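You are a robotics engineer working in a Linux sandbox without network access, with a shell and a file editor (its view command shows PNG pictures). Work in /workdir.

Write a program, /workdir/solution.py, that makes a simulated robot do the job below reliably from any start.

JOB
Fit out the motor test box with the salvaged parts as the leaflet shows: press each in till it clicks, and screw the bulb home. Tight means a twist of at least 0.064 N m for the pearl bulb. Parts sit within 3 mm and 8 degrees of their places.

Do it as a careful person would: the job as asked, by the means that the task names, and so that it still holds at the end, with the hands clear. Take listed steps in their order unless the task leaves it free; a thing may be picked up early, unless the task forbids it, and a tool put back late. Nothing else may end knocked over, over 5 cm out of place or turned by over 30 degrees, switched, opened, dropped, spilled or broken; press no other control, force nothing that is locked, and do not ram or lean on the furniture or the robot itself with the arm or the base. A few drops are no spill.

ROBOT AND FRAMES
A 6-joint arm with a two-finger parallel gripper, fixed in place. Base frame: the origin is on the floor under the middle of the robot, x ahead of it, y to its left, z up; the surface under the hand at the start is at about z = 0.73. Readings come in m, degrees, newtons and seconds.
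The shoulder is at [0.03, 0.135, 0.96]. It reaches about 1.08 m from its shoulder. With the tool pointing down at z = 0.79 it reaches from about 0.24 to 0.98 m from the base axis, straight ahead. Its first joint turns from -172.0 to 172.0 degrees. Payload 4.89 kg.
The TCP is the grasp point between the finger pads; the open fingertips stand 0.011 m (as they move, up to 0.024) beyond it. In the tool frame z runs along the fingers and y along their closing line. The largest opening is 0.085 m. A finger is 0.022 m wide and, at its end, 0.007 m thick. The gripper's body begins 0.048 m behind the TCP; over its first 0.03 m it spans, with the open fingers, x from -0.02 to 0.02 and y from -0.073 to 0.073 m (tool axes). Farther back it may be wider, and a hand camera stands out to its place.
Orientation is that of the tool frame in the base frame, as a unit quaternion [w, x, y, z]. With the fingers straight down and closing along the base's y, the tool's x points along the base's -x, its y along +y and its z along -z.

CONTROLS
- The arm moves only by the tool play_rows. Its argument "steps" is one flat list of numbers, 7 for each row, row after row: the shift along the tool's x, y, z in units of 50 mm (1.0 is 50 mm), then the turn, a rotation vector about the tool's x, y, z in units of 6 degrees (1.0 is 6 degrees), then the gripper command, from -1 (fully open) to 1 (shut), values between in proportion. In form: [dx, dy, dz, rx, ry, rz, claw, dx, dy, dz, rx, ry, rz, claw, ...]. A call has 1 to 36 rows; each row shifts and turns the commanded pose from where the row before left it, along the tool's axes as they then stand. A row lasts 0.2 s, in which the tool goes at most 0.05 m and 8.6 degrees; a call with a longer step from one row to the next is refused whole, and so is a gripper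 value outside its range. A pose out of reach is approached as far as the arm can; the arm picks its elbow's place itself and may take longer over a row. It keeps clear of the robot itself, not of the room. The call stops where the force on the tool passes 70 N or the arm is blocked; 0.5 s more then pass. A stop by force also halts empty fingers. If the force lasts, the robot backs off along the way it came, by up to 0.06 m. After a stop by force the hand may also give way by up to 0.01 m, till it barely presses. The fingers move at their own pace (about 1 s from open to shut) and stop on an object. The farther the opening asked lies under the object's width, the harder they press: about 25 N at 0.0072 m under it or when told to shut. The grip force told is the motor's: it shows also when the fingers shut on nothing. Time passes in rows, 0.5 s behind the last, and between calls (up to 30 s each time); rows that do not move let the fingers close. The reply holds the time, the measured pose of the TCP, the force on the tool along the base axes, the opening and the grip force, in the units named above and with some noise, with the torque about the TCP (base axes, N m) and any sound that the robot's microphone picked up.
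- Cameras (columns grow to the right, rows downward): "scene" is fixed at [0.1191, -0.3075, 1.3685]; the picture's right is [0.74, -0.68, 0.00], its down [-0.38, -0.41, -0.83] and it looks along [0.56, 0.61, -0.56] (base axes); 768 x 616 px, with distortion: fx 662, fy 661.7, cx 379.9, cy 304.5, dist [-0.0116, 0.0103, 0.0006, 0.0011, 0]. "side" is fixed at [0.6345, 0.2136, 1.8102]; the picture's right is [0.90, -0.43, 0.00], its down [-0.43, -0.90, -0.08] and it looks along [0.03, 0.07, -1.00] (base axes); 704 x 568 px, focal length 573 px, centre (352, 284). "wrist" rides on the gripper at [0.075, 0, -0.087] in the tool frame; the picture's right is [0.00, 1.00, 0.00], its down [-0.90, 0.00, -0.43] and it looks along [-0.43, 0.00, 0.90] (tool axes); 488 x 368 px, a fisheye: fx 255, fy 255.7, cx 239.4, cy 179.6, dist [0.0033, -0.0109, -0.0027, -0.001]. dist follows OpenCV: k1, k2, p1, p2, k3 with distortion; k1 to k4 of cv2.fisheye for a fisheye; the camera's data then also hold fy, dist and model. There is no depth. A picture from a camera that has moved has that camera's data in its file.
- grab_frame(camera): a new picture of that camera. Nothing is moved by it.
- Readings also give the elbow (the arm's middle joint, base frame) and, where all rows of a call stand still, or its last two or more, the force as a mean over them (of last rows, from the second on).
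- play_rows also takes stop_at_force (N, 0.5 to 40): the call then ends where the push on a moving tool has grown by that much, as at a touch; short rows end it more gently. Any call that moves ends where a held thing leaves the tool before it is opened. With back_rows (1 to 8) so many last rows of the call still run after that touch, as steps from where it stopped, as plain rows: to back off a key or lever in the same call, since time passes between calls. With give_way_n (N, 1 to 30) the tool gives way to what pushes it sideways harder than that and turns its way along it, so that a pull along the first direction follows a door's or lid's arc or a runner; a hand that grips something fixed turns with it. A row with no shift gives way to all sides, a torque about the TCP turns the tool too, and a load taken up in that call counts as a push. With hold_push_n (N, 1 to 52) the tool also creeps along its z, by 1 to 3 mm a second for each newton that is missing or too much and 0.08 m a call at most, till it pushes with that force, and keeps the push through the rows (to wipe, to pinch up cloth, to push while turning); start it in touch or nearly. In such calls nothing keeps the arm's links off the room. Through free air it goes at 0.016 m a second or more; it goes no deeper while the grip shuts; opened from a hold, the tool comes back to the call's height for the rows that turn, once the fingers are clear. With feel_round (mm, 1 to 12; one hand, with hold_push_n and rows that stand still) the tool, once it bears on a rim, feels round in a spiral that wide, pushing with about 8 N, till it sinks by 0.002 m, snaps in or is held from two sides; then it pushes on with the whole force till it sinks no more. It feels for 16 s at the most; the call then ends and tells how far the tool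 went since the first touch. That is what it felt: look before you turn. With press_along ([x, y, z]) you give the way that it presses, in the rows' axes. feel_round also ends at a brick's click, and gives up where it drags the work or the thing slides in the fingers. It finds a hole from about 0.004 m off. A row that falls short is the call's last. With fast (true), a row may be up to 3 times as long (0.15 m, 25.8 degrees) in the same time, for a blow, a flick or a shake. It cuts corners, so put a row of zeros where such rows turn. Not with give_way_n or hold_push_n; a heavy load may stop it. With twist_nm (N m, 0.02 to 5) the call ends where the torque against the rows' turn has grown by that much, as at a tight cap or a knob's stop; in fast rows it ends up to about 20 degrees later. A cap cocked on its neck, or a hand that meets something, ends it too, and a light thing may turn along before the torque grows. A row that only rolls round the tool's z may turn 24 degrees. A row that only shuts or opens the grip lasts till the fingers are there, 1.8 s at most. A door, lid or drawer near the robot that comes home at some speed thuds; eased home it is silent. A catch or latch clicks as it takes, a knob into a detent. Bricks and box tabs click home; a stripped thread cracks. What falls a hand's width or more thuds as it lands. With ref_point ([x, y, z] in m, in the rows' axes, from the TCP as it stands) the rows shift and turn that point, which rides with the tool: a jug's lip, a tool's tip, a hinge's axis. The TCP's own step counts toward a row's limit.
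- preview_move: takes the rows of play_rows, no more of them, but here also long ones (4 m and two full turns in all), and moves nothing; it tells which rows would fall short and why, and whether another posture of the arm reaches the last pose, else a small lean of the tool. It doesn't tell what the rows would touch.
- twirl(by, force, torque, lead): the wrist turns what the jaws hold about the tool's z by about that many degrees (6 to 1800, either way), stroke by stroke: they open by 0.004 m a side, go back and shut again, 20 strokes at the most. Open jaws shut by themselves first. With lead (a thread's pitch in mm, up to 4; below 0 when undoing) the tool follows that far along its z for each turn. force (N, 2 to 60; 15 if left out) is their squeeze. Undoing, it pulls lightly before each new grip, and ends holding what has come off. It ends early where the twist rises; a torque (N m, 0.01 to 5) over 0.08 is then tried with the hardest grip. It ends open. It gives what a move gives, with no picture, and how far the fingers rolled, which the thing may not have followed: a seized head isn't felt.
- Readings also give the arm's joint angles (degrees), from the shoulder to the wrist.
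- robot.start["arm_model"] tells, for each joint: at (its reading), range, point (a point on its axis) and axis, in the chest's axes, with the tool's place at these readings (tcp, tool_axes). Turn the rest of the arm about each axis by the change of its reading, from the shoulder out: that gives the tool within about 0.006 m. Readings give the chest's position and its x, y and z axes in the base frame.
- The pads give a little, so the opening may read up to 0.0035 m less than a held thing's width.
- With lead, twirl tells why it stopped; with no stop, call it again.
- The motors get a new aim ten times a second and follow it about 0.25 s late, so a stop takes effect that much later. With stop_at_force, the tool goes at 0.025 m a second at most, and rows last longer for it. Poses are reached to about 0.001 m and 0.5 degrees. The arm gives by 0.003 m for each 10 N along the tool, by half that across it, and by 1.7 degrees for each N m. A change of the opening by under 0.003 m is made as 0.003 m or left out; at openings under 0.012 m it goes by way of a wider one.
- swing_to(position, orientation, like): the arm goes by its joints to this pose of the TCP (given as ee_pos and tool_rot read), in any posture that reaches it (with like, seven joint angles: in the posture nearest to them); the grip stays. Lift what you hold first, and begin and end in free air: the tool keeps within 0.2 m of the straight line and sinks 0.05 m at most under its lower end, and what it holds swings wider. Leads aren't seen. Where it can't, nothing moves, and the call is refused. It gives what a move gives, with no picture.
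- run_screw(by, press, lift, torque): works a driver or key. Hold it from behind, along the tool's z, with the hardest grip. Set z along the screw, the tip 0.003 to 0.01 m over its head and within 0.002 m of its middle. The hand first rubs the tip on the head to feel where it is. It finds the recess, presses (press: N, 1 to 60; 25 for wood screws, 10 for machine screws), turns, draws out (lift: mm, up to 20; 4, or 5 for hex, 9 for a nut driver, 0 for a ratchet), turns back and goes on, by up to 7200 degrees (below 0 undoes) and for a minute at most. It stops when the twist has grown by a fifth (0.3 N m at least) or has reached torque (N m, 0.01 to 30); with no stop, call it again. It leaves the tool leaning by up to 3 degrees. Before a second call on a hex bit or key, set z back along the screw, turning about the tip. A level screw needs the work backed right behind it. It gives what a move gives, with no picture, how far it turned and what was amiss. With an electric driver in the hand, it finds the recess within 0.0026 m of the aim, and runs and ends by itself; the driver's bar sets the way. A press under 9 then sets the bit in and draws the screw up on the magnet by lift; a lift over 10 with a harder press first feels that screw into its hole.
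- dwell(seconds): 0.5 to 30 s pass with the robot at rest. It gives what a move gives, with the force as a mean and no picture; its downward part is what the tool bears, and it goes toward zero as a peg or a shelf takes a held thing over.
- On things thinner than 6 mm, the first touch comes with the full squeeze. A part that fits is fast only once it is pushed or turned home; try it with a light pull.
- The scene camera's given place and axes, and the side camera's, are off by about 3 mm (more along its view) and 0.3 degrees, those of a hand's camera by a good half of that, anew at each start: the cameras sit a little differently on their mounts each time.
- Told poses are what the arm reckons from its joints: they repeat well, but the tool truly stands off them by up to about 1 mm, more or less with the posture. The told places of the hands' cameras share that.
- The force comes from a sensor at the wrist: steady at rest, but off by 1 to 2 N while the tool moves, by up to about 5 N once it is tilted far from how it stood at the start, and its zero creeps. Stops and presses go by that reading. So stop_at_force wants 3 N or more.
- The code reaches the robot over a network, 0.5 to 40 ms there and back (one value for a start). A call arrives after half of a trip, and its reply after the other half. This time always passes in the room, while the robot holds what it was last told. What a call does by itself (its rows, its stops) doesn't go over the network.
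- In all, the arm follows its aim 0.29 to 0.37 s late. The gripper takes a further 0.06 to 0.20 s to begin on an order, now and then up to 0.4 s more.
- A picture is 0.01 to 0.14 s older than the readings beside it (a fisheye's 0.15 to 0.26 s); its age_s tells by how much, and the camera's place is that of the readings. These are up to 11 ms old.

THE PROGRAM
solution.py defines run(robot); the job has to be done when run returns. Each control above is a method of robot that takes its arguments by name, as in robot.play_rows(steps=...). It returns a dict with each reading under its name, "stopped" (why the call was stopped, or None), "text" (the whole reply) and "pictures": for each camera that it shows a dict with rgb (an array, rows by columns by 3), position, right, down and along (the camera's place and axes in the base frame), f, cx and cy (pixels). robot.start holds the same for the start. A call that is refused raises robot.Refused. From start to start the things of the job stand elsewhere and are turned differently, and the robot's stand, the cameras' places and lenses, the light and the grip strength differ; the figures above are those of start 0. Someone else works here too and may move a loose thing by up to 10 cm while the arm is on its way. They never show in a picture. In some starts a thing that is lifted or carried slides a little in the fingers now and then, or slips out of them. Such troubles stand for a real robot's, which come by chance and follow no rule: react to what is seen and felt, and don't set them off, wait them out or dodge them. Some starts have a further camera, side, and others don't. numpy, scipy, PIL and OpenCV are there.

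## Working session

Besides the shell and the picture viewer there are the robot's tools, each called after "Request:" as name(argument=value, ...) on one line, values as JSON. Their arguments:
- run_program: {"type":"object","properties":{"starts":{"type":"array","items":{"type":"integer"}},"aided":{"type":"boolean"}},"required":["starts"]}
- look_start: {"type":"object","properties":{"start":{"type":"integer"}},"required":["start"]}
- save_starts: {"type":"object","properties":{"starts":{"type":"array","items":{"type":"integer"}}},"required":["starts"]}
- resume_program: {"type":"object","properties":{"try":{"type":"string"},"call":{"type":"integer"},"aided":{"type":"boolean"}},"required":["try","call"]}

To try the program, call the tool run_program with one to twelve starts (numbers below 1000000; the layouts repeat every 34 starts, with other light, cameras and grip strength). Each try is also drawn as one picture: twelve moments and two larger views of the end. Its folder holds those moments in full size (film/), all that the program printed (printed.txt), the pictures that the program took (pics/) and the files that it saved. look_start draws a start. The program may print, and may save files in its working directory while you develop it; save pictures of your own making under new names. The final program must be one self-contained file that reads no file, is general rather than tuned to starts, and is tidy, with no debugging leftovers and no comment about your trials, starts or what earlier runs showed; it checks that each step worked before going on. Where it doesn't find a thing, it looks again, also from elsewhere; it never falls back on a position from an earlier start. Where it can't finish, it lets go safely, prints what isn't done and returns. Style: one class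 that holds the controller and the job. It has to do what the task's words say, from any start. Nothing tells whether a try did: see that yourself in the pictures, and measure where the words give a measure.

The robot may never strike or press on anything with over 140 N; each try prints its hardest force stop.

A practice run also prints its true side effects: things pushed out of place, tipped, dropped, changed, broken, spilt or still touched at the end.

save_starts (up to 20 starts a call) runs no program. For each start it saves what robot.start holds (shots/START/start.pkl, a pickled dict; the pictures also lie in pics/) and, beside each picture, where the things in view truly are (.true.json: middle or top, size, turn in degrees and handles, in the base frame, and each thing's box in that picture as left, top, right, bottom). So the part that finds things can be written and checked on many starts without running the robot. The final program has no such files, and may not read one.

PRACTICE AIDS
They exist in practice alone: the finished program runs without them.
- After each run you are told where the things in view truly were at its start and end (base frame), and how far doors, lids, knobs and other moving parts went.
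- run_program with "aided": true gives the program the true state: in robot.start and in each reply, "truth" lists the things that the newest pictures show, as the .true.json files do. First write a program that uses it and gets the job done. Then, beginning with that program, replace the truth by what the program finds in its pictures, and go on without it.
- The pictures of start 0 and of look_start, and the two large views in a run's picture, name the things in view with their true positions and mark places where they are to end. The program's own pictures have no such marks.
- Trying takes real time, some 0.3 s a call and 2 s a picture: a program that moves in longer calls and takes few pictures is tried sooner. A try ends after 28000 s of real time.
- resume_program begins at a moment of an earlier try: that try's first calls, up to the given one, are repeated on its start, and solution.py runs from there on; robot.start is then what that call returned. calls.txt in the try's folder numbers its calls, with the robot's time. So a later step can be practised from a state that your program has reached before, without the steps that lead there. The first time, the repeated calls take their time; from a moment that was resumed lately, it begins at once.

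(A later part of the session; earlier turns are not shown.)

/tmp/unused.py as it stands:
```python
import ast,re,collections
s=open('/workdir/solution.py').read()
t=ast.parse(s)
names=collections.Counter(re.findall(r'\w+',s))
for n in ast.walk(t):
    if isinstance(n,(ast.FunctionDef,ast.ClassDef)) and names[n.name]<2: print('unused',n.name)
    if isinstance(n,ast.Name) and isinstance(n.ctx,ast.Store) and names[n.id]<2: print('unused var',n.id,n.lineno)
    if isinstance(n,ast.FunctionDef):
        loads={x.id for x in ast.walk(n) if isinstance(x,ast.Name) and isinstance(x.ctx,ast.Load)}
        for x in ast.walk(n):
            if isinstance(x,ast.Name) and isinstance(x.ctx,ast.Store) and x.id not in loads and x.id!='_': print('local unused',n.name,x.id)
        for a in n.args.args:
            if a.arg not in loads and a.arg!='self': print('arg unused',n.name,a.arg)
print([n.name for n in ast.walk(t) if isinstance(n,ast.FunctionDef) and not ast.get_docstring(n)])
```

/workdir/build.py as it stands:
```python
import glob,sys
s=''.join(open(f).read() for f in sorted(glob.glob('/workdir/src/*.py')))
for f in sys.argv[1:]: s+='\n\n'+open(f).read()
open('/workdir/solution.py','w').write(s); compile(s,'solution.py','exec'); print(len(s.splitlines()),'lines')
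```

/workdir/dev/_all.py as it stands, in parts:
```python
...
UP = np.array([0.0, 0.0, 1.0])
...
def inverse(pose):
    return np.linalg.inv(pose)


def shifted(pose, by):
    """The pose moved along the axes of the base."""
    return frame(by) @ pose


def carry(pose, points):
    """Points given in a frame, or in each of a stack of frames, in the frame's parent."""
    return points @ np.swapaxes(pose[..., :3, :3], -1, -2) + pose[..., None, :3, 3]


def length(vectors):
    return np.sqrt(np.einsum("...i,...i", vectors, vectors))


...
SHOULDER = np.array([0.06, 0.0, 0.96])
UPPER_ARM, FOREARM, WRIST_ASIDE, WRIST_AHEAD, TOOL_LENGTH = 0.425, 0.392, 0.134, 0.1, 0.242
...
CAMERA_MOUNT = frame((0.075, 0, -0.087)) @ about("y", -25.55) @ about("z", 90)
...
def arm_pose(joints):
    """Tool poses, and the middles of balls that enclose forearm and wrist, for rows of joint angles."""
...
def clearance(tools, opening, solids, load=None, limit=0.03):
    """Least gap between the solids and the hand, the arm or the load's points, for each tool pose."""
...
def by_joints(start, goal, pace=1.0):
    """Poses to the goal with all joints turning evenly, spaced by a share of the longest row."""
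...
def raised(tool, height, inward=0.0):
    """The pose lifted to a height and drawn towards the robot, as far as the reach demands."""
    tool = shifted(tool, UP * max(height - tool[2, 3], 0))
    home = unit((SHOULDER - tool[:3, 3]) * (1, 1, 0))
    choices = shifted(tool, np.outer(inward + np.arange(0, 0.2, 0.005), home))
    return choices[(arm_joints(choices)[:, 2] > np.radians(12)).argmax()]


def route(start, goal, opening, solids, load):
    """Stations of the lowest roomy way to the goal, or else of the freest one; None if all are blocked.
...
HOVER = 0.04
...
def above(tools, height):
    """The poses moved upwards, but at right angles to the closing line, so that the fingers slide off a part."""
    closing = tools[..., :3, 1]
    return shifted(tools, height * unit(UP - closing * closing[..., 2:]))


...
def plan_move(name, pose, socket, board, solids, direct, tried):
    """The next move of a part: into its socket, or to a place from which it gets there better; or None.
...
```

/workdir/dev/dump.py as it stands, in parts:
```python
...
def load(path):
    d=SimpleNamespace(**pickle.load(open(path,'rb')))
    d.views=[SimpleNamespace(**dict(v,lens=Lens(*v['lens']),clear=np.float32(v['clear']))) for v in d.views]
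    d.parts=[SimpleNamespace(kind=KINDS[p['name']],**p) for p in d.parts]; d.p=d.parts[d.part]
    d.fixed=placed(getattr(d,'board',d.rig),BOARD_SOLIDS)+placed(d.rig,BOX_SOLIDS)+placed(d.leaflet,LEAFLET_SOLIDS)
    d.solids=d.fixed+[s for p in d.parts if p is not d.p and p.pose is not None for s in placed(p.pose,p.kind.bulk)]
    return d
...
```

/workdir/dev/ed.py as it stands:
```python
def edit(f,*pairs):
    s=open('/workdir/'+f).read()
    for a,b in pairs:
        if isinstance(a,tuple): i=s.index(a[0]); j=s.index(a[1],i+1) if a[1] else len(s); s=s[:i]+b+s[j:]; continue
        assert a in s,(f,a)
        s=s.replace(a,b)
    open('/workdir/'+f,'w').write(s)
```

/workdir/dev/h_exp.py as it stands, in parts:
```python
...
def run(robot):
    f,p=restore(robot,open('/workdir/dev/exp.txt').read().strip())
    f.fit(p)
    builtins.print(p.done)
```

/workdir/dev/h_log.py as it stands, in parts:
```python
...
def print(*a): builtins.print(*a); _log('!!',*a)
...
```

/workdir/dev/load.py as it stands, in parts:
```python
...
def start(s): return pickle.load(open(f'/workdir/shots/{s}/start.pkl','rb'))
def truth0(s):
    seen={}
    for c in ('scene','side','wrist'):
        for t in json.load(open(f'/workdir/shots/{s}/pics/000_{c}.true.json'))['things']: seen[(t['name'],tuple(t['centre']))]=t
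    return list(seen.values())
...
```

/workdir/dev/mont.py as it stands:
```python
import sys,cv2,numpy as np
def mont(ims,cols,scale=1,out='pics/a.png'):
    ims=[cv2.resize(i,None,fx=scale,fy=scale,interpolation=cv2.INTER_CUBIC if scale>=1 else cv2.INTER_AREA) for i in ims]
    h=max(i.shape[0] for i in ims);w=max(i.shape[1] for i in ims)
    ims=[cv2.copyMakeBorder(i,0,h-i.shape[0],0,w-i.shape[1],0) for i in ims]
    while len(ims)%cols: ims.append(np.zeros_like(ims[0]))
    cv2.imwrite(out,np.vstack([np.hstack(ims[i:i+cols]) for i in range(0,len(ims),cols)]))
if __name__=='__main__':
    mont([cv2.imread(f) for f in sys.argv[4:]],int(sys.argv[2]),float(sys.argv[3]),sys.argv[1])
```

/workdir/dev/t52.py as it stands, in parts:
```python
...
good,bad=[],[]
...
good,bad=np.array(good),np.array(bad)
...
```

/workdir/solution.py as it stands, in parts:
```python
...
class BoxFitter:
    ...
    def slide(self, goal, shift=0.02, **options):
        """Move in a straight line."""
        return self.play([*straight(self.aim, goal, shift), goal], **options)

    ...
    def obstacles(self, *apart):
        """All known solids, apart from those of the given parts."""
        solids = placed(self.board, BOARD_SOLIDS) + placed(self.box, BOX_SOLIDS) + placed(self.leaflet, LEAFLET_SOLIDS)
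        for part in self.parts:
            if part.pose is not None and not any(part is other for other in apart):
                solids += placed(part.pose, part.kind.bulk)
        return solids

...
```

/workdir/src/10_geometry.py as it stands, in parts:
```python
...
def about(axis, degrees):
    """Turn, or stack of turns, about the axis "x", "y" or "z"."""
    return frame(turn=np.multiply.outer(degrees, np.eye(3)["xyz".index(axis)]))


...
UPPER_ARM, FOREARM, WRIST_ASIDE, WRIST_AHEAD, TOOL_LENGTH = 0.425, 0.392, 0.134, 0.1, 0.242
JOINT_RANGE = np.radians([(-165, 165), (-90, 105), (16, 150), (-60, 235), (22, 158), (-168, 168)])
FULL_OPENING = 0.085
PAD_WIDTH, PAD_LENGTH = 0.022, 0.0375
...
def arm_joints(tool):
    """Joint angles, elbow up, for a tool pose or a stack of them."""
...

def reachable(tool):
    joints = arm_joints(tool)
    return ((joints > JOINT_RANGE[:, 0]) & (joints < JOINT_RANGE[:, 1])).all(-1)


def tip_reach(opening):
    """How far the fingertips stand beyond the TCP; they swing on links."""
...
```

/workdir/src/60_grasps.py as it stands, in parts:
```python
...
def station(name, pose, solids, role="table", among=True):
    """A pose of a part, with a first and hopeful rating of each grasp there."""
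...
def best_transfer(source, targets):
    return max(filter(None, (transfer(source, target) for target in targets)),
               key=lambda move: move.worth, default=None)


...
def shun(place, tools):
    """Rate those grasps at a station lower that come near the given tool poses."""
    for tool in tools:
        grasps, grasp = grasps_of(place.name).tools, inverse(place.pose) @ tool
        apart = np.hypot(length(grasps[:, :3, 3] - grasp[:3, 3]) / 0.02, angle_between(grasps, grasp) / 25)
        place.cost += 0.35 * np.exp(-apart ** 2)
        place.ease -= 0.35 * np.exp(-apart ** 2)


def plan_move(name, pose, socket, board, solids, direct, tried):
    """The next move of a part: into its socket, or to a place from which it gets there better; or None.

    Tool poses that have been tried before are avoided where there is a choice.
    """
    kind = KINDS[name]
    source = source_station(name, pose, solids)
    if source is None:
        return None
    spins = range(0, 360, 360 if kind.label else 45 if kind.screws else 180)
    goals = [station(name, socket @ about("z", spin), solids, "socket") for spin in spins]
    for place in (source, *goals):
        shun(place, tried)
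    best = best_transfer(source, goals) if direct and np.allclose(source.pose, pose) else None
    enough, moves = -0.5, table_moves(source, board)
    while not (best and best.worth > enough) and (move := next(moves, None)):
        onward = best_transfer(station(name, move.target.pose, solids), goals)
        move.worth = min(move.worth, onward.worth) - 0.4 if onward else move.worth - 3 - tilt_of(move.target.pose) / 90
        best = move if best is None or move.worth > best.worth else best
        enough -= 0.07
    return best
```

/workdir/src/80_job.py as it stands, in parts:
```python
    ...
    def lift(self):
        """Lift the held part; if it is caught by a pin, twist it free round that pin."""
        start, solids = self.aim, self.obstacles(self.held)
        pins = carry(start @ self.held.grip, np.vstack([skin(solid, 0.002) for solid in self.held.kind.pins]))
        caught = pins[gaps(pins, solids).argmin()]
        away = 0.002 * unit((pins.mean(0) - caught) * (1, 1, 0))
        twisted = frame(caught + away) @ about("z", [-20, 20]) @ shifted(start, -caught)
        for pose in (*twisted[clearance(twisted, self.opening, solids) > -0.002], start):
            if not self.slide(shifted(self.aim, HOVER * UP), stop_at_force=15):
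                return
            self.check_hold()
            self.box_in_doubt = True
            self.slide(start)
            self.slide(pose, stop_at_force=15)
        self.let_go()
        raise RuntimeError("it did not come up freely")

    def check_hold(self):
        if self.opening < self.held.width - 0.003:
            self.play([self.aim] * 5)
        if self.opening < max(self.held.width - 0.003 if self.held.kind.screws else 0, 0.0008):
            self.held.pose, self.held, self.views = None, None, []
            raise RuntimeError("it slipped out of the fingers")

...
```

```bash
cd /workdir && export OMP_NUM_THREADS=1 OPENBLAS_NUM_THREADS=1 && cat > dev/t54.py <<'E'
from load import *
from t52 import good,bad
def pts(J):
    tool,b=arm_pose(J)
    pan,lift,bend,pitch,swing,roll=J.T[...,None]
    out=np.hstack([np.cos(pan),np.sin(pan),0*pan]); aside=np.cross(UP,out)
    elbow=SHOULDER+UPPER_ARM*(np.sin(lift)*out+np.cos(lift)*UP)
    end=elbow+FOREARM*(np.sin(lift+bend)*out+np.cos(lift+bend)*UP)
    link=np.cos(pitch-lift-bend)*out+np.sin(pitch-lift-bend)*UP
    wrist=end+WRIST_ASIDE*aside+WRIST_AHEAD*link
    return end,wrist,tool[:,:3,3],(tool@CAMERA_MOUNT)[:,:3,3]
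np.set_printoptions(precision=2,suppress=True,linewidth=200)
def ok(J):
    d=np.degrees(J); e,w,t,c=pts(J)
    return (d[:,4]<144)&(d[:,0]>-98)&(d[:,1]>-15)&(length(t[:,:2])>0.33)
if __name__=='__main__':
    print(ok(good).mean(),ok(bad).sum())
    B=bad[ok(bad)];P=pts(B)
    for i in np.argsort(B[:,2]): print(np.degrees(B[i]).round(),*[p[i] for p in P])
    # where things lie
    allp=np.array([t['centre'] for s in range(34) for t in truth0(s) if 'centre' in t and t['centre'][2]<0.85 and any(k in t['name'] for k in('fuse','relay','jumper','pilot','capac','bulb'))])
    print(len(allp),np.percentile(length(allp[:,:2]),[0,1,5,50,95,100]),np.percentile(allp[:,0],[0,1,5,50,100]),np.percentile(allp[:,1],[0,1,5,50,100]))
    for s in range(0,34,3): print(start(s)['pictures']['scene']['position'],start(s).get('joint_angles',start(s).get('joint angles')))
E
python3 dev/t54.py; head -c 1500 runs/037_start100/calls.txt
```

```text
0.8341861926564323 13
[ -67.   58.  132.  221.   31. -140.] [ 0.17 -0.27  0.8 ] [ 0.33 -0.29  0.85] [ 0.55 -0.27  0.74] [ 0.48 -0.35  0.78]
[-68.  51. 137. 231.  46.  39.] [ 0.17 -0.26  0.84] [ 0.32 -0.27  0.91] [ 0.52 -0.32  0.78] [ 0.45 -0.23  0.81]
[-78.  50. 138. 228. 115.  81.] [ 0.11 -0.26  0.84] [ 0.26 -0.31  0.91] [ 0.19 -0.47  0.74] [ 0.28 -0.41  0.77]
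[ -73.   50.  138.  215.   26. -126.] [ 0.14 -0.26  0.85] [ 0.29 -0.31  0.89] [ 0.51 -0.29  0.8 ] [ 0.43 -0.36  0.8 ]
[-74.  48. 139. 206.  41.  21.] [ 0.13 -0.25  0.85] [ 0.29 -0.31  0.88] [ 0.48 -0.3   0.73] [ 0.41 -0.23  0.78]
[-67.  47. 140. 233. 124. -53.] [ 0.16 -0.24  0.86] [ 0.31 -0.25  0.93] [ 0.25 -0.44  0.79] [ 0.2  -0.34  0.83]
[-64.  47. 141. 203.  39. -45.] [ 0.17 -0.23  0.86] [ 0.33 -0.26  0.89] [ 0.52 -0.22  0.74] [ 0.41 -0.21  0.74]
[-83.  49. 141. 218. 137.  43.] [ 0.09 -0.25  0.85] [ 0.24 -0.32  0.9 ] [ 0.07 -0.42  0.76] [ 0.16 -0.35  0.75]
[-75.  48. 141. 221. 133.  89.] [ 0.13 -0.25  0.86] [ 0.28 -0.29  0.91] [ 0.14 -0.42  0.76] [ 0.25 -0.39  0.77]
[-97.  48. 144. 197.  31.  44.] [ 0.03 -0.23  0.86] [ 0.15 -0.35  0.87] [ 0.36 -0.38  0.75] [ 0.32 -0.32  0.83]
[-77.  48. 145. 220. 128.  55.] [ 0.11 -0.23  0.86] [ 0.26 -0.28  0.91] [ 0.14 -0.4   0.74] [ 0.23 -0.33  0.75]
[ 49.  53. 146. 226. 137.  29.] [0.2  0.16 0.84] [0.15 0.31 0.89] [0.34 0.25 0.74] [0.22 0.26 0.74]
[ 43.  53. 150. 227.  27.  68.] [0.2  0.13 0.85] [0.17 0.29 0.9 ] [0.06 0.48 0.8 ] [0.04 0.4  0.88]
374 [0.43 0.46 0.5  0.74 0.98 1.07] [0.12 0.35 0.43 0.64 0.87] [-0.44 -0.35 -0.22  0.28  0.82]
[ 0.12 -0.31  1.37] [12.7, 7.1, 0.0, 98.9, 106.0, 90.0, 12.7]
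[-0.03  1.23  2.1 ] [-12.0, 1.2, 0.0, 106.7, 107.9, 90.0, -12.0]
[0.21 0.75 1.43] [-52.9, -0.1, 0.0, 106.9, 106.8, 90.0, -53.0]
[0.25 0.97 1.55] [31.2, 10.2, 0.0, 92.1, 102.4, 90.0, 31.2]
[0.19 0.93 1.5 ] [-7.9, 2.5, 0.0, 109.1, 111.6, 90.0, -7.8]
[0.31 0.72 1.57] [8.3, -4.4, 0.0, 100.6, 96.3, 90.0, 8.3]
[0.32 1.02 1.48] [36.2, 7.1, 0.0, 101.8, 108.9, 90.0, 36.2]
[0.32 0.95 1.44] [-1.7, 0.1, 0.0, 104.5, 104.5, 90.0, -1.6]
[-0.09  0.93  1.64] [-15.6, 2.2, 0.0, 106.7, 108.9, 90.0, -15.7]
[0.37 0.64 1.64] [-32.2, 8.7, 0.0, 95.7, 104.3, 90.0, -32.3]
[-0.12 -0.46  1.63] [49.9, 10.3, 0.0, 90.0, 100.4, 90.0, 49.9]
[ 0.26 -0.66  1.46] [23.2, -8.6, 0.0, 112.6, 104.0, 89.9, 23.2]
1 5.4 s play_rows
2 5.4 s grab_frame
3 8.7 s play_rows
4 8.7 s grab_frame
5 12.1 s play_rows
6 12.1 s grab_frame
7 15.6 s play_rows
8 15.6 s grab_frame
9 19.1 s play_rows
10 19.1 s grab_frame
11 20.9 s play_rows
12 21.0 s grab_frame
13 22.8 s play_rows
14 22.8 s grab_frame
15 24.9 s play_rows
16 24.9 s grab_frame
17 26.9 s play_rows
18 26.9 s grab_frame
19 29.0 s play_rows
20 29.0 s grab_frame
21 31.2 s play_rows
22 31.2 s grab_frame
23 33.3 s play_rows
24 33.3 s grab_frame
25 35.1 s play_rows
26 35.1 s grab_frame
27 67.9 s play_rows
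28 67.9 s grab_frame
29 72.3 s play_rows
30 72.3 s grab_frame
31 75.2 s play_rows
32 75.2 s grab_frame
33 79.1 s play_rows
34 81.4 s play_rows
35 81.4 s grab_frame
36 83.9 s play_rows
37 85.3 s play_rows
38 87.7 s play_rows
39 95.0 s play_rows
40 98.1 s play_rows
41 99.4 s play_rows
42 100.6 s play_rows
43 102.0 s play_rows
44 103.5 s play_rows
45 103.5 s grab_frame
46 107.0 s play_rows
47 107.0 s grab_frame
48 110.7 s play_rows
49 110.7 s grab_frame
50 113.2 s play_rows
51 119.3 s play_rows
52 119.3 s grab_frame
53 121.8 s play_rows
54 123.2 s play_rows
55 125.6 s play_rows
56 131.1 s play_rows
57 131.1 s grab_frame
58 132.8 s play_rows
59 134.0 s play_rows
60 136.6 s play_rows
61 139.2 s play_rows
62 141.3 s play_rows
63 142.5 s play_rows
64 142.5 s grab_frame
65 144.0 s play_rows
66 147.9 s play_rows
67 148.9 s play_rows
68 148.9 s grab_frame
69 151.4 s play_rows
70 151.4 s grab_frame
71 155.9 s play_rows
72 155.9 s grab_frame
73 158.2 s play_
```

```bash
cd /workdir && export OMP_NUM_THREADS=1 OPENBLAS_NUM_THREADS=1 && cat dev/t20.py && (time python3 dev/t20.py > /tmp/t20_before.txt) 2>&1 | tail -3; head -20 /tmp/t20_before.txt
```

```text
from data import *
from multiprocessing import Pool
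R0=pickle.load(open('dev/fit2.pkl','rb'))
def one(s):
    d=data(s); rs=[dict(r) for r in R0 if r['s']==s]; line=''; t0=time.time()
    for name in KINDS:
        for r,sock in zip([r for r in rs if r['kind']==name],d.rig@socket_poses(name)):
            l=' '+name[:3]
            for step in range(4):
                sol=d.fixed+[x for o in rs if o is not r for x in placed(o['pose'],KINDS[o['kind']].bulk)]
                m=plan_move(name,r["pose"],sock,d.rig,sol,True,[])
                if m is None: l+='!NONE'; break
                a,b=180-tilt(r['pose']@m.grasp),180-tilt(m.target.pose@m.grasp); r['pose']=m.target.pose
                l+=('%.1f'%m.worth if m.target.role=='socket' else 'T')+'(%d,%d)'%(a,b)
                if m.target.role=='socket': break
            r['pose']=sock
            if step or m is None or m.worth<-.3: line+=l
    return '%d %.0fs'%(s,time.time()-t0)+line
if __name__=='__main__':
    print('\n'.join(Pool(2).map(one,list(map(int,sys.argv[1:])) or range(34),1)))
real	6m16.184s
user	11m48.699s
sys	0m14.207s
0 19s jumT(1,0)-0.6(59,30) fusT(1,0)-0.9(67,30) blaT(15,15)0.2(37,52)
1 22s jumT(1,0)-0.6(59,30) fusT(5,7)-0.9(67,30) fusT(8,7)-0.9(67,30) fusT(37,39)-0.1(50,52)
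2 18s jumT(1,0)-0.6(59,30) fus-1.1(30,67) blaT(0,0)0.2(37,52)
3 25s jumT(0,0)-0.6(59,30) fus-1.1(38,59) fus-1.2(31,67) fusT(13,60)-0.1(50,52) pil-0.5(22,67) gre-0.4(53,37)
4 21s jumT(1,0)-0.6(59,30) fusT(44,32)-0.1(50,52) fusT(0,0)-0.9(67,30)
5 31s fusT(1,0)-0.9(67,30) fusT(1,0)-0.9(67,30) bluT(0,0)0.1(37,52) greT(10,7)0.3(44,45)
6 23s jum-0.6(61,30) fus-1.1(38,60) fusT(0,0)-0.9(67,30) fus-0.9(68,30) blu-0.5(66,22)
7 28s fusT(25,30)-0.9(67,30) fusT(45,46)-0.1(50,52) fus-1.1(37,60) bluT(7,7)0.2(45,45) blaT(0,0)0.2(37,52) pilT(12,15)-0.3(60,30)
8 22s fus-1.1(39,59) greT(19,0)0.4(44,45)
9 21s jumT(29,30)0.3(37,52) jumT(1,0)-0.6(59,30) fus-0.5(34,30)
10 28s fusT(3,7)-0.9(67,30) fusT(0,0)-0.9(67,30) fusT(16,17)-0.1(43,59) pilT(5,15)-0.3(60,30)
11 27s jumT(7,7)-0.6(59,30) fusT(1,0)-0.9(67,30) fusT(19,19)-0.1(43,59) pil-0.7(22,67) greT(24,44)-0.2(46,45)
12 26s jumT(0,0)-0.6(59,30) fusT(30,32)-0.1(50,52) fusT(0,0)-0.9(67,30) greT(14,21)0.4(45,45)
13 25s jum-0.6(60,30) fusT(0,0)-0.9(67,30) fusT(0,0)-0.9(67,30) fusT(0,0)-0.9(67,30)
14 14s fus-0.5(1,52)
15 20s fusT(14,14)-0.9(67,30)
16 20s jum-0.7(45,45) fusT(1,0)-0.9(67,30) fusT(1,2)-0.1(50,52)
17 16s fus-0.9(67,30)
18 21s jum-0.6(61,30) fus-1.1(38,59) fusT(0,0)-0.9(67,30) bluT(15,15)0.1(37,52)
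19 19s fusT(44,7)-0.9(67,30)
```

```bash
cd /workdir && export OMP_NUM_THREADS=1 OPENBLAS_NUM_THREADS=1 && cat > /tmp/e1.py <<'E'
import sys; sys.path.insert(0,'/workdir/dev')
from ed import edit
edit('src/10_geometry.py',
('''JOINT_RANGE = np.radians([(-165, 165), (-90, 105), (16, 150), (-60, 235), (22, 158), (-168, 168)])
''','''JOINT_RANGE = np.radians([(-98, 165), (-15, 105), (16, 150), (-60, 235), (22, 144), (-168, 168)])
BODY_RADIUS, MOST_FOLD = 0.33, np.radians(182)
'''),
('''def reachable(tool):
    joints = arm_joints(tool)
    return ((joints > JOINT_RANGE[:, 0]) & (joints < JOINT_RANGE[:, 1])).all(-1)
''','''def reachable(tool):
    """Whether the arm gets to a tool pose, or to each of a stack, without meeting the robot's body."""
    joints = arm_joints(tool)
    return (((joints > JOINT_RANGE[:, 0]) & (joints < JOINT_RANGE[:, 1])).all(-1)
            & (joints[..., 1] + joints[..., 2] < MOST_FOLD) & (length(tool[..., :2, 3]) > BODY_RADIUS))
'''))
edit('src/60_grasps.py',
('''    """Rate those grasps at a station lower that come near the given tool poses."""''','''    """The station, with those grasps rated lower that come near the given tool poses."""'''),
('''        place.ease -= 0.35 * np.exp(-apart ** 2)
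''','''        place.ease -= 0.35 * np.exp(-apart ** 2)
    return place
'''),
('''    goals = [station(name, socket @ about("z", spin), solids, "socket") for spin in spins]
    for place in (source, *goals):
        shun(place, tried)
''','''    goals = [shun(station(name, socket @ about("z", spin), solids, "socket"), tried) for spin in spins]
    source = shun(source, tried)
'''),
('best_transfer(station(name, move.target.pose, solids), goals)','best_transfer(shun(station(name, move.target.pose, solids), tried), goals)'))
E
python3 /tmp/e1.py; (time python3 dev/t20.py > /tmp/t20_after.txt) 2>&1 | tail -3; diff <(cut -d' ' -f1,3- /tmp/t20_before.txt) <(cut -d' ' -f1,3- /tmp/t20_after.txt)
```

```text
real	6m0.632s
user	11m20.060s
sys	0m12.831s
3,5c3,5
< 2 jumT(1,0)-0.6(59,30) fus-1.1(30,67) blaT(0,0)0.2(37,52)
< 3 jumT(0,0)-0.6(59,30) fus-1.1(38,59) fus-1.2(31,67) fusT(13,60)-0.1(50,52) pil-0.5(22,67) gre-0.4(53,37)
< 4 jumT(1,0)-0.6(59,30) fusT(44,32)-0.1(50,52) fusT(0,0)-0.9(67,30)
---
> 2 jumT(1,0)-0.6(59,30) fus-1.1(30,67) blaT(0,0)0.2(52,37)
> 3 jumT(0,0)-0.7(52,37) fus-1.3(30,67) fus-1.2(31,67) fusT(31,39)-0.1(43,59) pil-0.5(22,67) gre-0.4(53,37)
> 4 jumT(1,0)-0.6(59,30) fusT(44,32)-0.1(50,52) fusT(0,0)-1.0(67,30)
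8c8
< 7 fusT(25,30)-0.9(67,30) fusT(45,46)-0.1(50,52) fus-1.1(37,60) bluT(7,7)0.2(45,45) blaT(0,0)0.2(37,52) pilT(12,15)-0.3(60,30)
---
> 7 fusT(25,30)-0.9(67,30) fusT(38,53)-0.4(50,52) fus-1.1(37,60) bluT(7,7)0.2(45,45) blaT(0,0)0.2(37,52) pilT(12,15)-0.3(60,30)
13,14c13,14
< 12 jumT(0,0)-0.6(59,30) fusT(30,32)-0.1(50,52) fusT(0,0)-0.9(67,30) greT(14,21)0.4(45,45)
< 13 jum-0.6(60,30) fusT(0,0)-0.9(67,30) fusT(0,0)-0.9(67,30) fusT(0,0)-0.9(67,30)
---
> 12 jumT(0,0)-0.6(59,30) fusT(30,32)-0.1(50,52) fus-1.4(37,59) greT(14,21)0.4(45,45)
> 13 jum-0.6(53,37) fusT(0,0)-0.9(67,30) fusT(0,0)-0.9(67,30) fusT(0,0)-0.9(67,30)
18,21c18,21
< 17 fus-0.9(67,30)
< 18 jum-0.6(61,30) fus-1.1(38,59) fusT(0,0)-0.9(67,30) bluT(15,15)0.1(37,52)
< 19 fusT(44,7)-0.9(67,30)
< 20 fusT(0,0)-0.9(67,30) fus-1.0(37,59) greT(30,30)0.4(45,45)
---
> 17 fus-1.1(37,59)
> 18 jum-0.7(53,37) fus-1.1(38,59) fusT(0,0)-0.9(67,30) bluT(15,15)0.2(45,45)
> 19 fusT(44,7)-1.2(67,30)
> 20 fusT(0,0)-1.0(67,30) fus-1.0(37,59) greT(30,30)0.4(45,45)
33,34c33,34
< 32 jumT(0,0)-0.6(59,30) fusT(11,10)-0.9(67,30) fusT(1,0)-0.9(67,30) greT(30,33)0.4(45,45)
< 33 fusT(0,0)-0.9(67,30) fusT(2,2)-0.1(50,52) greT(22,0)0.4(45,45)
---
> 32 jumT(0,0)-0.7(52,37) fusT(11,10)-0.9(67,30) fusT(1,0)-0.9(67,30) greT(30,33)0.4(45,45)
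> 33 fusT(0,0)-0.9(67,30) fusT(2,2)-0.1(50,52) greT(22,0)0.2(37,52)
```

```bash
cd /workdir && export OMP_NUM_THREADS=1 OPENBLAS_NUM_THREADS=1 && cat > dev/t55.py <<'E'
from load import *
from t52 import good,bad
from t54 import pts
def ok(J):
    d=np.degrees(J); e,w,t,c=pts(J)
    return (d[:,4]>140)&(d[:,0]>-98)&(d[:,1]>-15)&(length(t[:,:2])>0.33)&(d[:,1]+d[:,2]<182)
G,B=np.degrees(good[ok(good)]),np.degrees(bad[ok(bad)])
print(len(G),len(B))
print(B[np.argsort(B[:,5])].round())
for r in range(-168,168,14):
    g=G[(G[:,5]>=r)&(G[:,5]<r+14),4]; b=B[(B[:,5]>=r)&(B[:,5]<r+14),4]
    print(r,len(g),g.max(initial=0).round(),len(b),b.min(initial=999).round())
E
python3 dev/t55.py
```

```text
879 32
[[   2.   73.   32.   96.  148. -144.]
 [ -44.   21.  114.  144.  146. -140.]
 [   4.   35.  144.  147.  147. -136.]
 [  62.   16.  150.  166.  148. -133.]
 [ -83.   21.  129.  111.  147. -132.]
 [ -59.   17.  146.  160.  148. -126.]
 [ -56.   -8.  144.  133.  147. -124.]
 [  21.    1.  141.  154.  147. -121.]
 [  -6.    5.  147.  170.  147. -115.]
 [  62.   31.  124.  145.  146. -114.]
 [  19.   10.  142.  177.  150. -109.]
 [ -25.   25.  106.  111.  149. -108.]
 [ -37.   33.  122.  161.  149. -104.]
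 [  49.    5.  143.  139.  150. -102.]
 [  97.   -1.  145.  147.  148. -102.]
 [  70.   36.   98.  141.  153.  -88.]
 [  20.   33.  148.  152.  154.  -87.]
 [ -55.   31.  139.  164.  151.   35.]
 [  77.   43.  131.  182.  150.   41.]
 [  75.   20.  134.  146.  146.   43.]
 [  44.   43.  108.  186.  148.   48.]
 [ -38.   37.  114.  164.  147.   54.]
 [   4.   11.  140.  122.  147.   60.]
 [  16.   13.  141.  175.  149.   64.]
 [  72.    4.  132.  133.  147.   65.]
 [ -44.    2.  136.  115.  147.   69.]
 [  47.   35.  141.  172.  148.   71.]
 [ -26.   23.  142.  195.  151.   74.]
 [  61.   49.   60.   92.  150.   78.]
 [ -27.   47.   89.  127.  148.   79.]
 [  60.   28.  133.  164.  151.   88.]
 [ -22.   57.   59.  111.  152.   89.]]
-168 7 151.0 0 999.0
-154 20 150.0 1 148.0
-140 22 147.0 5 146.0
-126 32 146.0 4 146.0
-112 38 148.0 5 148.0
-98 42 153.0 2 153.0
-84 24 151.0 0 999.0
-70 47 155.0 0 999.0
-56 44 155.0 0 999.0
-42 46 152.0 0 999.0
-28 45 156.0 0 999.0
-14 49 155.0 0 999.0
0 41 154.0 0 999.0
14 19 148.0 0 999.0
28 37 150.0 2 150.0
42 24 148.0 3 146.0
56 38 148.0 4 147.0
70 36 149.0 4 148.0
84 50 150.0 2 151.0
98 37 155.0 0 999.0
112 47 158.0 0 999.0
126 68 156.0 0 999.0
140 47 158.0 0 999.0
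154 19 157.0 0 999.0
```

```bash
cd /workdir && export OMP_NUM_THREADS=1 OPENBLAS_NUM_THREADS=1 && cat > /tmp/e1.py <<'E'
import sys; sys.path.insert(0,'/workdir/dev')
from ed import edit
edit('src/10_geometry.py',
('(22, 144), (-168','(22, 158), (-168'),
('BODY_RADIUS, MOST_FOLD = 0.33, np.radians(182)','BODY_RADIUS = 0.33'),
('''    """Whether the arm gets to a tool pose, or to each of a stack, without meeting the robot's body."""
    joints = arm_joints(tool)
    return (((joints > JOINT_RANGE[:, 0]) & (joints < JOINT_RANGE[:, 1])).all(-1)
            & (joints[..., 1] + joints[..., 2] < MOST_FOLD) & (length(tool[..., :2, 3]) > BODY_RADIUS))
''','''    """Whether the arm gets to a tool pose, or to each of a stack, without meeting the robot itself."""
    joints = arm_joints(tool)
    _, lift, bend, _, swing, roll = np.degrees(np.moveaxis(joints, -1, 0))
    off_body = (lift + bend < 182) & (length(tool[..., :2, 3]) > BODY_RADIUS)
    off_forearm = swing < 158 - 13 * np.cos(np.radians(roll - 55)) ** 2
    return ((joints > JOINT_RANGE[:, 0]) & (joints < JOINT_RANGE[:, 1])).all(-1) & off_body & off_forearm
'''))
E
python3 /tmp/e1.py; cat > dev/t56.py <<'E'
from load import *
from t52 import good,bad
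print(reachable(arm_pose(good)[0]).mean(),reachable(arm_pose(bad)[0]).sum())
print(np.degrees(bad[reachable(arm_pose(bad)[0])]))
E
python3 dev/t56.py; python3 dev/t20.py 3 7 12 13 17 18 19 32 33 2; cat dev/dump.py; grep -n -B12 -A6 "no free way" runs/041_start135/log.txt | cut -c1-220
```

```text
0.835083939312326 0
[]
3 26s jumT(0,0)-0.6(59,30) fus-1.3(30,67) fus-1.2(31,67) fusT(13,60)-0.1(43,59) pil-0.5(22,67) gre-0.4(53,37)
7 24s fusT(25,30)-0.9(67,30) fusT(38,53)-0.4(50,52) fus-1.1(37,60) bluT(7,7)0.2(45,45) blaT(0,0)0.2(37,52) pilT(12,15)-0.3(60,30)
12 25s jumT(0,0)-0.6(59,30) fusT(30,32)-0.1(50,52) fusT(0,0)-0.9(67,30) greT(14,21)0.4(45,45)
13 26s jum-0.6(60,30) fusT(0,0)-0.9(67,30) fusT(0,0)-0.9(67,30) fusT(0,0)-0.9(67,30)
17 19s fus-1.1(37,59)
18 21s jum-0.6(61,30) fus-1.1(38,59) fusT(0,0)-0.9(67,30) bluT(15,15)0.2(45,45)
19 18s fusT(44,7)-0.9(67,30)
32 24s jumT(0,0)-0.6(59,30) fusT(11,10)-0.9(67,30) fusT(1,0)-0.9(67,30) greT(30,33)0.4(45,45)
33 22s fusT(0,0)-0.9(67,30) fusT(2,2)-0.1(50,52) greT(22,0)0.3(30,59)
2 20s jumT(1,0)-0.6(59,30) fus-1.1(30,67) blaT(0,0)0.2(52,37)
from data import *
def load(path):
    d=SimpleNamespace(**pickle.load(open(path,'rb')))
    d.views=[SimpleNamespace(**dict(v,lens=Lens(*v['lens']),clear=np.float32(v['clear']))) for v in d.views]
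    d.parts=[SimpleNamespace(kind=KINDS[p['name']],**p) for p in d.parts]; d.p=d.parts[d.part]
    d.fixed=placed(getattr(d,'board',d.rig),BOARD_SOLIDS)+placed(d.rig,BOX_SOLIDS)+placed(d.leaflet,LEAFLET_SOLIDS)
    d.solids=d.fixed+[s for p in d.parts if p is not d.p and p.pose is not None for s in placed(p.pose,p.kind.bulk)]
    return d
def true_of(d,pose):
    c=centre(d.p.name,pose); T=[t for t in d.truth if NAME.get(t['name'],t['name'])==d.p.name]
    return min(T,key=lambda t:length(c-t['centre'])) if T else None
158-[525 1100 p137]   measure 3 views q0.59 lead 14 at [-200.5 -384.1   12. ] ERR [-0.1  0.4  0.3] tilt 89/90 yaw -1
159-[525 1100 p137]   pick -> table worth -0.34 width 26 lean 8,0
160-[529 1116 p138]   lies_there True q0.52 shift 0.4 ERR [-0.1  0.4  0.3] tilt 89/90 yaw -1
161-[534 1127 p138]       play_rows {'stop_at_force': 4} stopped in row 12: the force on the tool changed by as much as was ask ('opening', 0.0256)
162-[536 1130 p138] == yellow capacitor
163-[544 1143 p141]   measure 3 views q0.59 lead 9 at [-196.  -379.6   11.8] ERR [0.3 0.8 0.5] tilt 89/90 yaw -1
164-[544 1143 p141]   pick -> table worth -0.39 width 56 lean 26,0
165-[547 1155 p142]   lies_there True q0.60 shift 0.2 ERR [0.3 0.8 0.5] tilt 89/90 yaw -1
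166-[554 1170 p142] == grey capacitor
167-[563 1188 p145]   measure 3 views q0.65 lead 100 at [161.8 275.3  17.4] ERR [-0.2 -0.3 -0.4] tilt 91/90 yaw 2
168-[563 1188 p145]   pick -> table worth 0.02 width 34 lean 22,0
169-[567 1206 p146]   lies_there True q0.55 shift 0.4 ERR [-0.2 -0.3 -0.4] tilt 91/90 yaw 2
170:[570 1212 p146] !! grey capacitor: there is no free way
171-[571 1216 p146]   put_aside
172-[574 1223 p146]       play_rows {'stop_at_force': 4} stopped in row 12: the force on the tool changed by as much as was ask ('opening', 0.034)
173-[576 1226 p146] == grey capacitor
174-[584 1239 p149]   measure 3 views q0.58 lead 41 at [-82.1 440.2  17.3] ERR [ 0.2 -0.3 -0.7] tilt 90/90 yaw 0
175-[584 1239 p149]   pick -> socket worth 0.37 width 34 lean 53,38
176-[587 1249 p150]   lies_there True q0.59 shift 0.2 ERR [ 0.2 -0.3 -0.7] tilt 90/90 yaw 0
```

```bash
cd /workdir && export OMP_NUM_THREADS=1 OPENBLAS_NUM_THREADS=1 && cat > dev/t57.py <<'E'
from dump import *
d=load('runs/041_start135/lies_567.pkl'); p=d.p
m=plan_move(p.name,p.pose,d.rig@p.socket,d.board,d.solids,True,[])
print(m.worth,m.target.role,m.target.pose[:3,3],p.pose[:3,3])
g=p.pose@m.grasp; a=shifted(g,HOVER*UP); b=shifted(m.target.pose@m.grasp,HOVER*UP)
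ld=carry(inverse(m.grasp),p.kind.points)
print(np.degrees(arm_joints(np.array([a,b]))))
print(clearance(np.array([a,b]),m.width,d.solids,ld))
r=route(a,b,m.width,d.solids,ld); print(None if r is None else [s[:3,3] for s in r])
for back, inward, rise in product((0,), (0, 0.1), (0, 0.06,0.12, 0.22)):
    first,last=a,b; base=min(a[2,3],b[2,3])
    st=[a,raised(a,base+rise),raised(a,base+rise,inward),raised(b,base+rise,inward),raised(b,base+rise),b]
    print(inward,rise,[round(clearance(by_joints(*l,0.4),m.width,d.solids,ld).min(),4) for l in zip(st,st[1:])])
E
python3 dev/t57.py
```

```text
0.023912112651982453 table [0.5729 0.3926 0.7468] [0.7823 0.2453 0.7478]
[[  10.6915   63.4774   39.9909   85.8701  102.9386 -127.0275]
 [  24.858    30.5919  104.9293  135.5211   90.       -9.5671]]
[-0.0017  0.03  ]
None
0 0 [np.float64(-0.0017), np.float64(-0.0017), np.float64(-0.0065), np.float64(0.03), np.float64(0.03)]
0 0.06 [np.float64(-0.0093), np.float64(0.001), np.float64(0.0049), np.float64(0.03), np.float64(0.03)]
0 0.12 [np.float64(-0.0089), np.float64(0.0184), np.float64(0.0261), np.float64(0.03), np.float64(0.03)]
0 0.22 [np.float64(-0.0088), np.float64(0.03), np.float64(0.03), np.float64(0.03), np.float64(0.03)]
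0.1 0 [np.float64(-0.0017), np.float64(-0.0202), np.float64(-0.0196), np.float64(0.03), np.float64(0.03)]
0.1 0.06 [np.float64(-0.0093), np.float64(0.006), np.float64(0.0171), np.float64(0.03), np.float64(0.03)]
0.1 0.12 [np.float64(-0.0089), np.float64(0.0244), np.float64(0.03), np.float64(0.03), np.float64(0.03)]
0.1 0.22 [np.float64(-0.0088), np.float64(0.03), np.float64(0.03), np.float64(0.03), np.float64(0.03)]
```

```bash
cd /workdir && export OMP_NUM_THREADS=1 OPENBLAS_NUM_THREADS=1 && cat src/20_things.py && cat >> dev/t57.py <<'E'
for h in (0,0.02,0.04,0.06,0.08,.1):
    for T in (shifted(g,h*UP),above(g,h)):
        c=[clearance(T[None],m.width,[s],ld)[0] for s in d.solids]; i=np.argmin(c); print(h,i,round(c[i],4),d.solids[i].half,d.solids[i].pose[:3,3])
print(g, (g@CAMERA_MOUNT)[:3,3])
E
python3 dev/t57.py | tail -18
```

```text
# ---------------------------------------------------------------- the things of the job
# The box's frame lies on the table under its middle, x towards the leaflet. A part's frame
# lies between the tips of its pins and has the box's axes when the part sits in its socket.

TABLE_HEIGHT = 0.73
PIN_LENGTH, THREAD_LENGTH = 0.012, 0.0065
SOCKET_TOP, LAMP_SOCKET_TOP, HOLDER_TOP = 61, 75, 26

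# kind, x, y, width
SOCKETS = [("jumper link", -68, 94, 34), ("jumper link", -68, -88, 34),
           ("fuse", -5, 66, 44), ("fuse", -5, 10, 44), ("fuse", -5, 122, 44),
           ("blue relay", -5, -122, 30), ("black relay", -5, -55, 36), ("pilot light", 62, -122, 28),
           ("yellow capacitor", 62, -55, 30), ("grey capacitor", 62, 20, 38)]
LAMP_SOCKET = (62, 105)

# kind, x, y, depth, width, turn of a part that stands in it
HOLDERS = [("jumper link", -100, -215, 26, 34, 0), ("jumper link", -10, 290, 34, 26, 90),
           ("fuse", -10, -215, 45, 26, 0), ("fuse", 80, -290, 45, 26, 0), ("fuse", -100, 290, 45, 26, 0),
           ("blue relay", -10, -290, 26, 26, 90), ("black relay", -10, 215, 29, 28, 0),
           ("pilot light", -100, 215, 26, 27, 0), ("yellow capacitor", 80, -215, 26, 26, 90),
           ("grey capacitor", 80, 290, 26, 26, 0), ("bulb", 80, 215, 38, 38, 0)]

LEAFLET_WIDTH, LEAFLET_HEIGHT, LEAFLET_LEAN = 420, 300, 28

SOCKET_SOLIDS = ([block(x, y, wide, wide, 30, SOCKET_TOP, "box", "pale") for _, x, y, wide in SOCKETS]
                 + [block(*LAMP_SOCKET, 37, 37, 30, LAMP_SOCKET_TOP, "rod", "pale"),
                    block(*LAMP_SOCKET, 45, 45, 30, 55, "rod", "pale")])
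BOX_SOLIDS = [block(0, 0, 200, 320, 0, 46), block(0, 0, 198, 318, 40, 46.2, "box", "case")] + SOCKET_SOLIDS
# The table, the wall behind it, the far stretch of the bench where other work lies, the board and its holders.
BOARD_SOLIDS = [block(0, 0, 1600, 3000, -100, 0, "box", "table"), block(480, 0, 200, 3000, -100, 1500, "box", "table"),
                block(0, 1095, 800, 1000, -100, 50, "box", "table"), block(0, 1350, 800, 1000, 0, 250, "box", "table"),
                block(-10, 0, 290, 650, -20, 12, "box", "wood"),
                *(block(x, y, deep, wide, 0, HOLDER_TOP + 4 * (kind == "bulb"), "box", "wood")
                  for kind, x, y, deep, wide, _ in HOLDERS)]
# The leaning sheet and its foot, from the middle of the sheet's lower edge.
LEAFLET_SOLIDS = [*placed(about("y", LEAFLET_LEAN),
                          [block(10, 0, 20, LEAFLET_WIDTH, 0, LEAFLET_HEIGHT, "box", "paper")]),
                  block(98, 0, 190, LEAFLET_WIDTH, -10, 3, "box", "paper")]


def kind_of_part(body, pins, marks=(), label=None):
    """A kind of part: the solids of its body, of its pins and of the marks on it, and a relay's label."""
    volumes = [solid.half.prod() for solid in body]
    points = np.vstack([skin(solid, 0.007) for solid in body + pins])
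    telltale_heights = (0.002, points[:, 2].max() + 0.001 if label else 0.006)
    return SimpleNamespace(body=body, pins=pins, marks=list(marks), label=label, bulk=body + pins,
                           colours={solid.colour for solid in (*body, *pins, *marks)},
                           colour=body[0].colour, round=body[0].form != "box", screws=body[0].form == "ball",
                           middle=np.average([solid.pose[:3, 3] for solid in body], 0, volumes),
                           points=points, telltales=lattice((-0.003, 0.003), (-0.003, 0.003), telltale_heights))


def middle_of(kind, pose):
    return carry(pose, kind.middle[None])[0]


def blade(x, y, deep, wide):
    return block(x, y, deep, wide, 0, 12, "box", "brass")


def pin(y, thick):
    return block(0, y, thick, thick, 0, 14, "rod", "brass", 1.4)


KINDS = {
    "jumper link": kind_of_part([block(0, 0, 13, 32, 12, 36, "box", "red", 3.1)], [pin(-9.5, 3), pin(9.5, 3)]),
    "fuse": kind_of_part([block(0, 0, 44, 20, 12, 23.5, "box", "pale", 2),
                          block(0, 0, 36, 15, 22.5, 40.7, "box", "pale", 3.1)],
                         [blade(-13, 0, 8, 1), blade(13, 0, 8, 1)]),
    "blue relay": kind_of_part([block(0, 0, 25, 23, 12, 38, "box", "blue", 1.6)],
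                               [blade(-4, -5, 6, 1), blade(-4, 5, 6, 1), blade(6.2, 0, 1, 6)], label=("10", 0.008)),
    "black relay": kind_of_part([block(0, 0, 29, 29, 12, 40, "box", "dark", 1.7)],
                                [blade(1, -8, 6.3, 1), blade(1, 8, 6.3, 1), blade(-5.7, 0, 6.3, 1),
                                 blade(8.3, 0, 1, 6.3)], label=("30", 0.0107)),
    "pilot light": kind_of_part([block(0, 0, 24, 24, 12, 30, "rod", "green", 1.3),
                                 block(0, 0, 19, 19, 20, 46.3, "rod", "green", 9.5)], [pin(-6.2, 3.7), pin(6.2, 3.7)]),
    "yellow capacitor": kind_of_part([block(0, 0, 26, 26, 12, 56, "rod", "yellow", 2)],
                                     [blade(0, -4.6, 6.2, 1), blade(0, 4.6, 6.2, 1)],
                                     [block(0, 0, 26.2, 26.2, 38.8, 43.8, "rod")]),
    "grey capacitor": kind_of_part([block(0, 0, 34, 34, 12, 68, "rod", "pale", 2)],
                                   [blade(0, -7, 6.2, 1), blade(0, 7, 6.2, 1)],
                                   [block(0, 0, 34.2, 34.2, 46, 52.2, "rod")]),
    "bulb": kind_of_part([block(0, 0, 45, 45, 27.5, 72.5, "ball", "pale", 22.5),
                          block(0, 0, 26.5, 26.5, 19, 40, "rod", "pale", 3)],
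                         [block(0, 0, 25.6, 25.6, 0, 22, "rod", "table", 3)]),
}


0.1 0.12 [np.float64(-0.0089), np.float64(0.0244), np.float64(0.03), np.float64(0.03), np.float64(0.03)]
0.1 0.22 [np.float64(-0.0088), np.float64(0.03), np.float64(0.03), np.float64(0.03), np.float64(0.03)]
0 0 0.0001 [0.8  1.5  0.05] [ 0.6201 -0.03    0.6801]
0 0 0.0001 [0.8  1.5  0.05] [ 0.6201 -0.03    0.6801]
0.02 30 0.0011 [0.01 0.21 0.15] [ 0.8652 -0.0296  0.8577]
0.02 30 0.0081 [0.01 0.21 0.15] [ 0.8652 -0.0296  0.8577]
0.04 30 -0.0017 [0.01 0.21 0.15] [ 0.8652 -0.0296  0.8577]
0.04 30 0.0091 [0.01 0.21 0.15] [ 0.8652 -0.0296  0.8577]
0.06 30 -0.009 [0.01 0.21 0.15] [ 0.8652 -0.0296  0.8577]
0.06 30 0.0098 [0.01 0.21 0.15] [ 0.8652 -0.0296  0.8577]
0.08 30 -0.0059 [0.01 0.21 0.15] [ 0.8652 -0.0296  0.8577]
0.08 30 0.0135 [0.01 0.21 0.15] [ 0.8652 -0.0296  0.8577]
0.1 30 0.001 [0.01 0.21 0.15] [ 0.8652 -0.0296  0.8577]
0.1 30 0.0188 [0.01 0.21 0.15] [ 0.8652 -0.0296  0.8577]
[[ 0.7615 -0.5988 -0.248   0.8171]
 [-0.6481 -0.7103 -0.2747  0.2242]
 [-0.0117  0.3699 -0.929   0.7634]
 [ 0.      0.      0.      1.    ]] [0.8957 0.1995 0.8434]
```

```bash
cd /workdir && export OMP_NUM_THREADS=1 OPENBLAS_NUM_THREADS=1 && cat > /tmp/e1.py <<'E'
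import sys; sys.path.insert(0,'/workdir/dev')
from ed import edit
edit('src/80_job.py',
('''        start, solids = self.aim, self.obstacles(self.held)
        pins =''','''        start, solids = self.aim, self.obstacles(self.held)
        ends = np.array([shifted(start, HOVER * UP), above(start, HOVER)])
        rise = (ends[clearance(ends, self.opening, solids, limit=0.005).argmax()] - start)[:3, 3]
        pins ='''),
('''            if not self.slide(shifted(self.aim, HOVER * UP), stop_at_force=15):
                return
            self.check_hold()''','''            if not self.slide(shifted(self.aim, rise), stop_at_force=15):
                return
            self.check_hold()'''))
E
python3 /tmp/e1.py; cat > dev/t57.py <<'E'
from dump import *
d=load('runs/041_start135/lies_567.pkl'); p=d.p
m=plan_move(p.name,p.pose,d.rig@p.socket,d.board,d.solids,True,[])
g=p.pose@m.grasp; a=above(g,HOVER); b=shifted(m.target.pose@m.grasp,HOVER*UP)
ld=carry(inverse(m.grasp),p.kind.points)
print(clearance(np.array([shifted(g,HOVER*UP),a]),m.width,d.solids,limit=0.005))
print(clearance(np.array([shifted(b,HOVER*UP),above(b,HOVER)]),m.width,d.solids,limit=0.005).tolist())
r=route(a,b,m.width,d.solids,ld); print(None if r is None else [s[:3,3] for s in r])
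E
python3 dev/t57.py; python3 build.py; awk 'length>120' solution.py; python3 /tmp/unused.py
```

```text
[-0.0017  0.005 ]
[0.005, 0.005]
[array([0.839 , 0.2492, 0.847 ]), array([0.5399, 0.37  , 0.8542]), array([0.5399, 0.37  , 0.8042])]
1929 lines
unused __init__
['turn_of', 'angle_between', 'inverse', 'length', 'unit', 'placed', 'middle_of', 'blade', 'pin', 'lens_of', 'fisheye_radius', 'blur', 'grow', 'tones_of', 'rounded_points', 'tilt_of', 'apart_by', 'corners_of', 'travel_time', 'tightness', 'best_transfer', 'run', 'link', 'plane', 'changed', 'find_edges', 'misfit', '__init__', 'read', 'is_at', 'set_opening', 'look_at_box', 'pick_up', 'check_hold', 'let_go', 'lay_down', 'plan', 'succeeds', 'run', 'apart']
```

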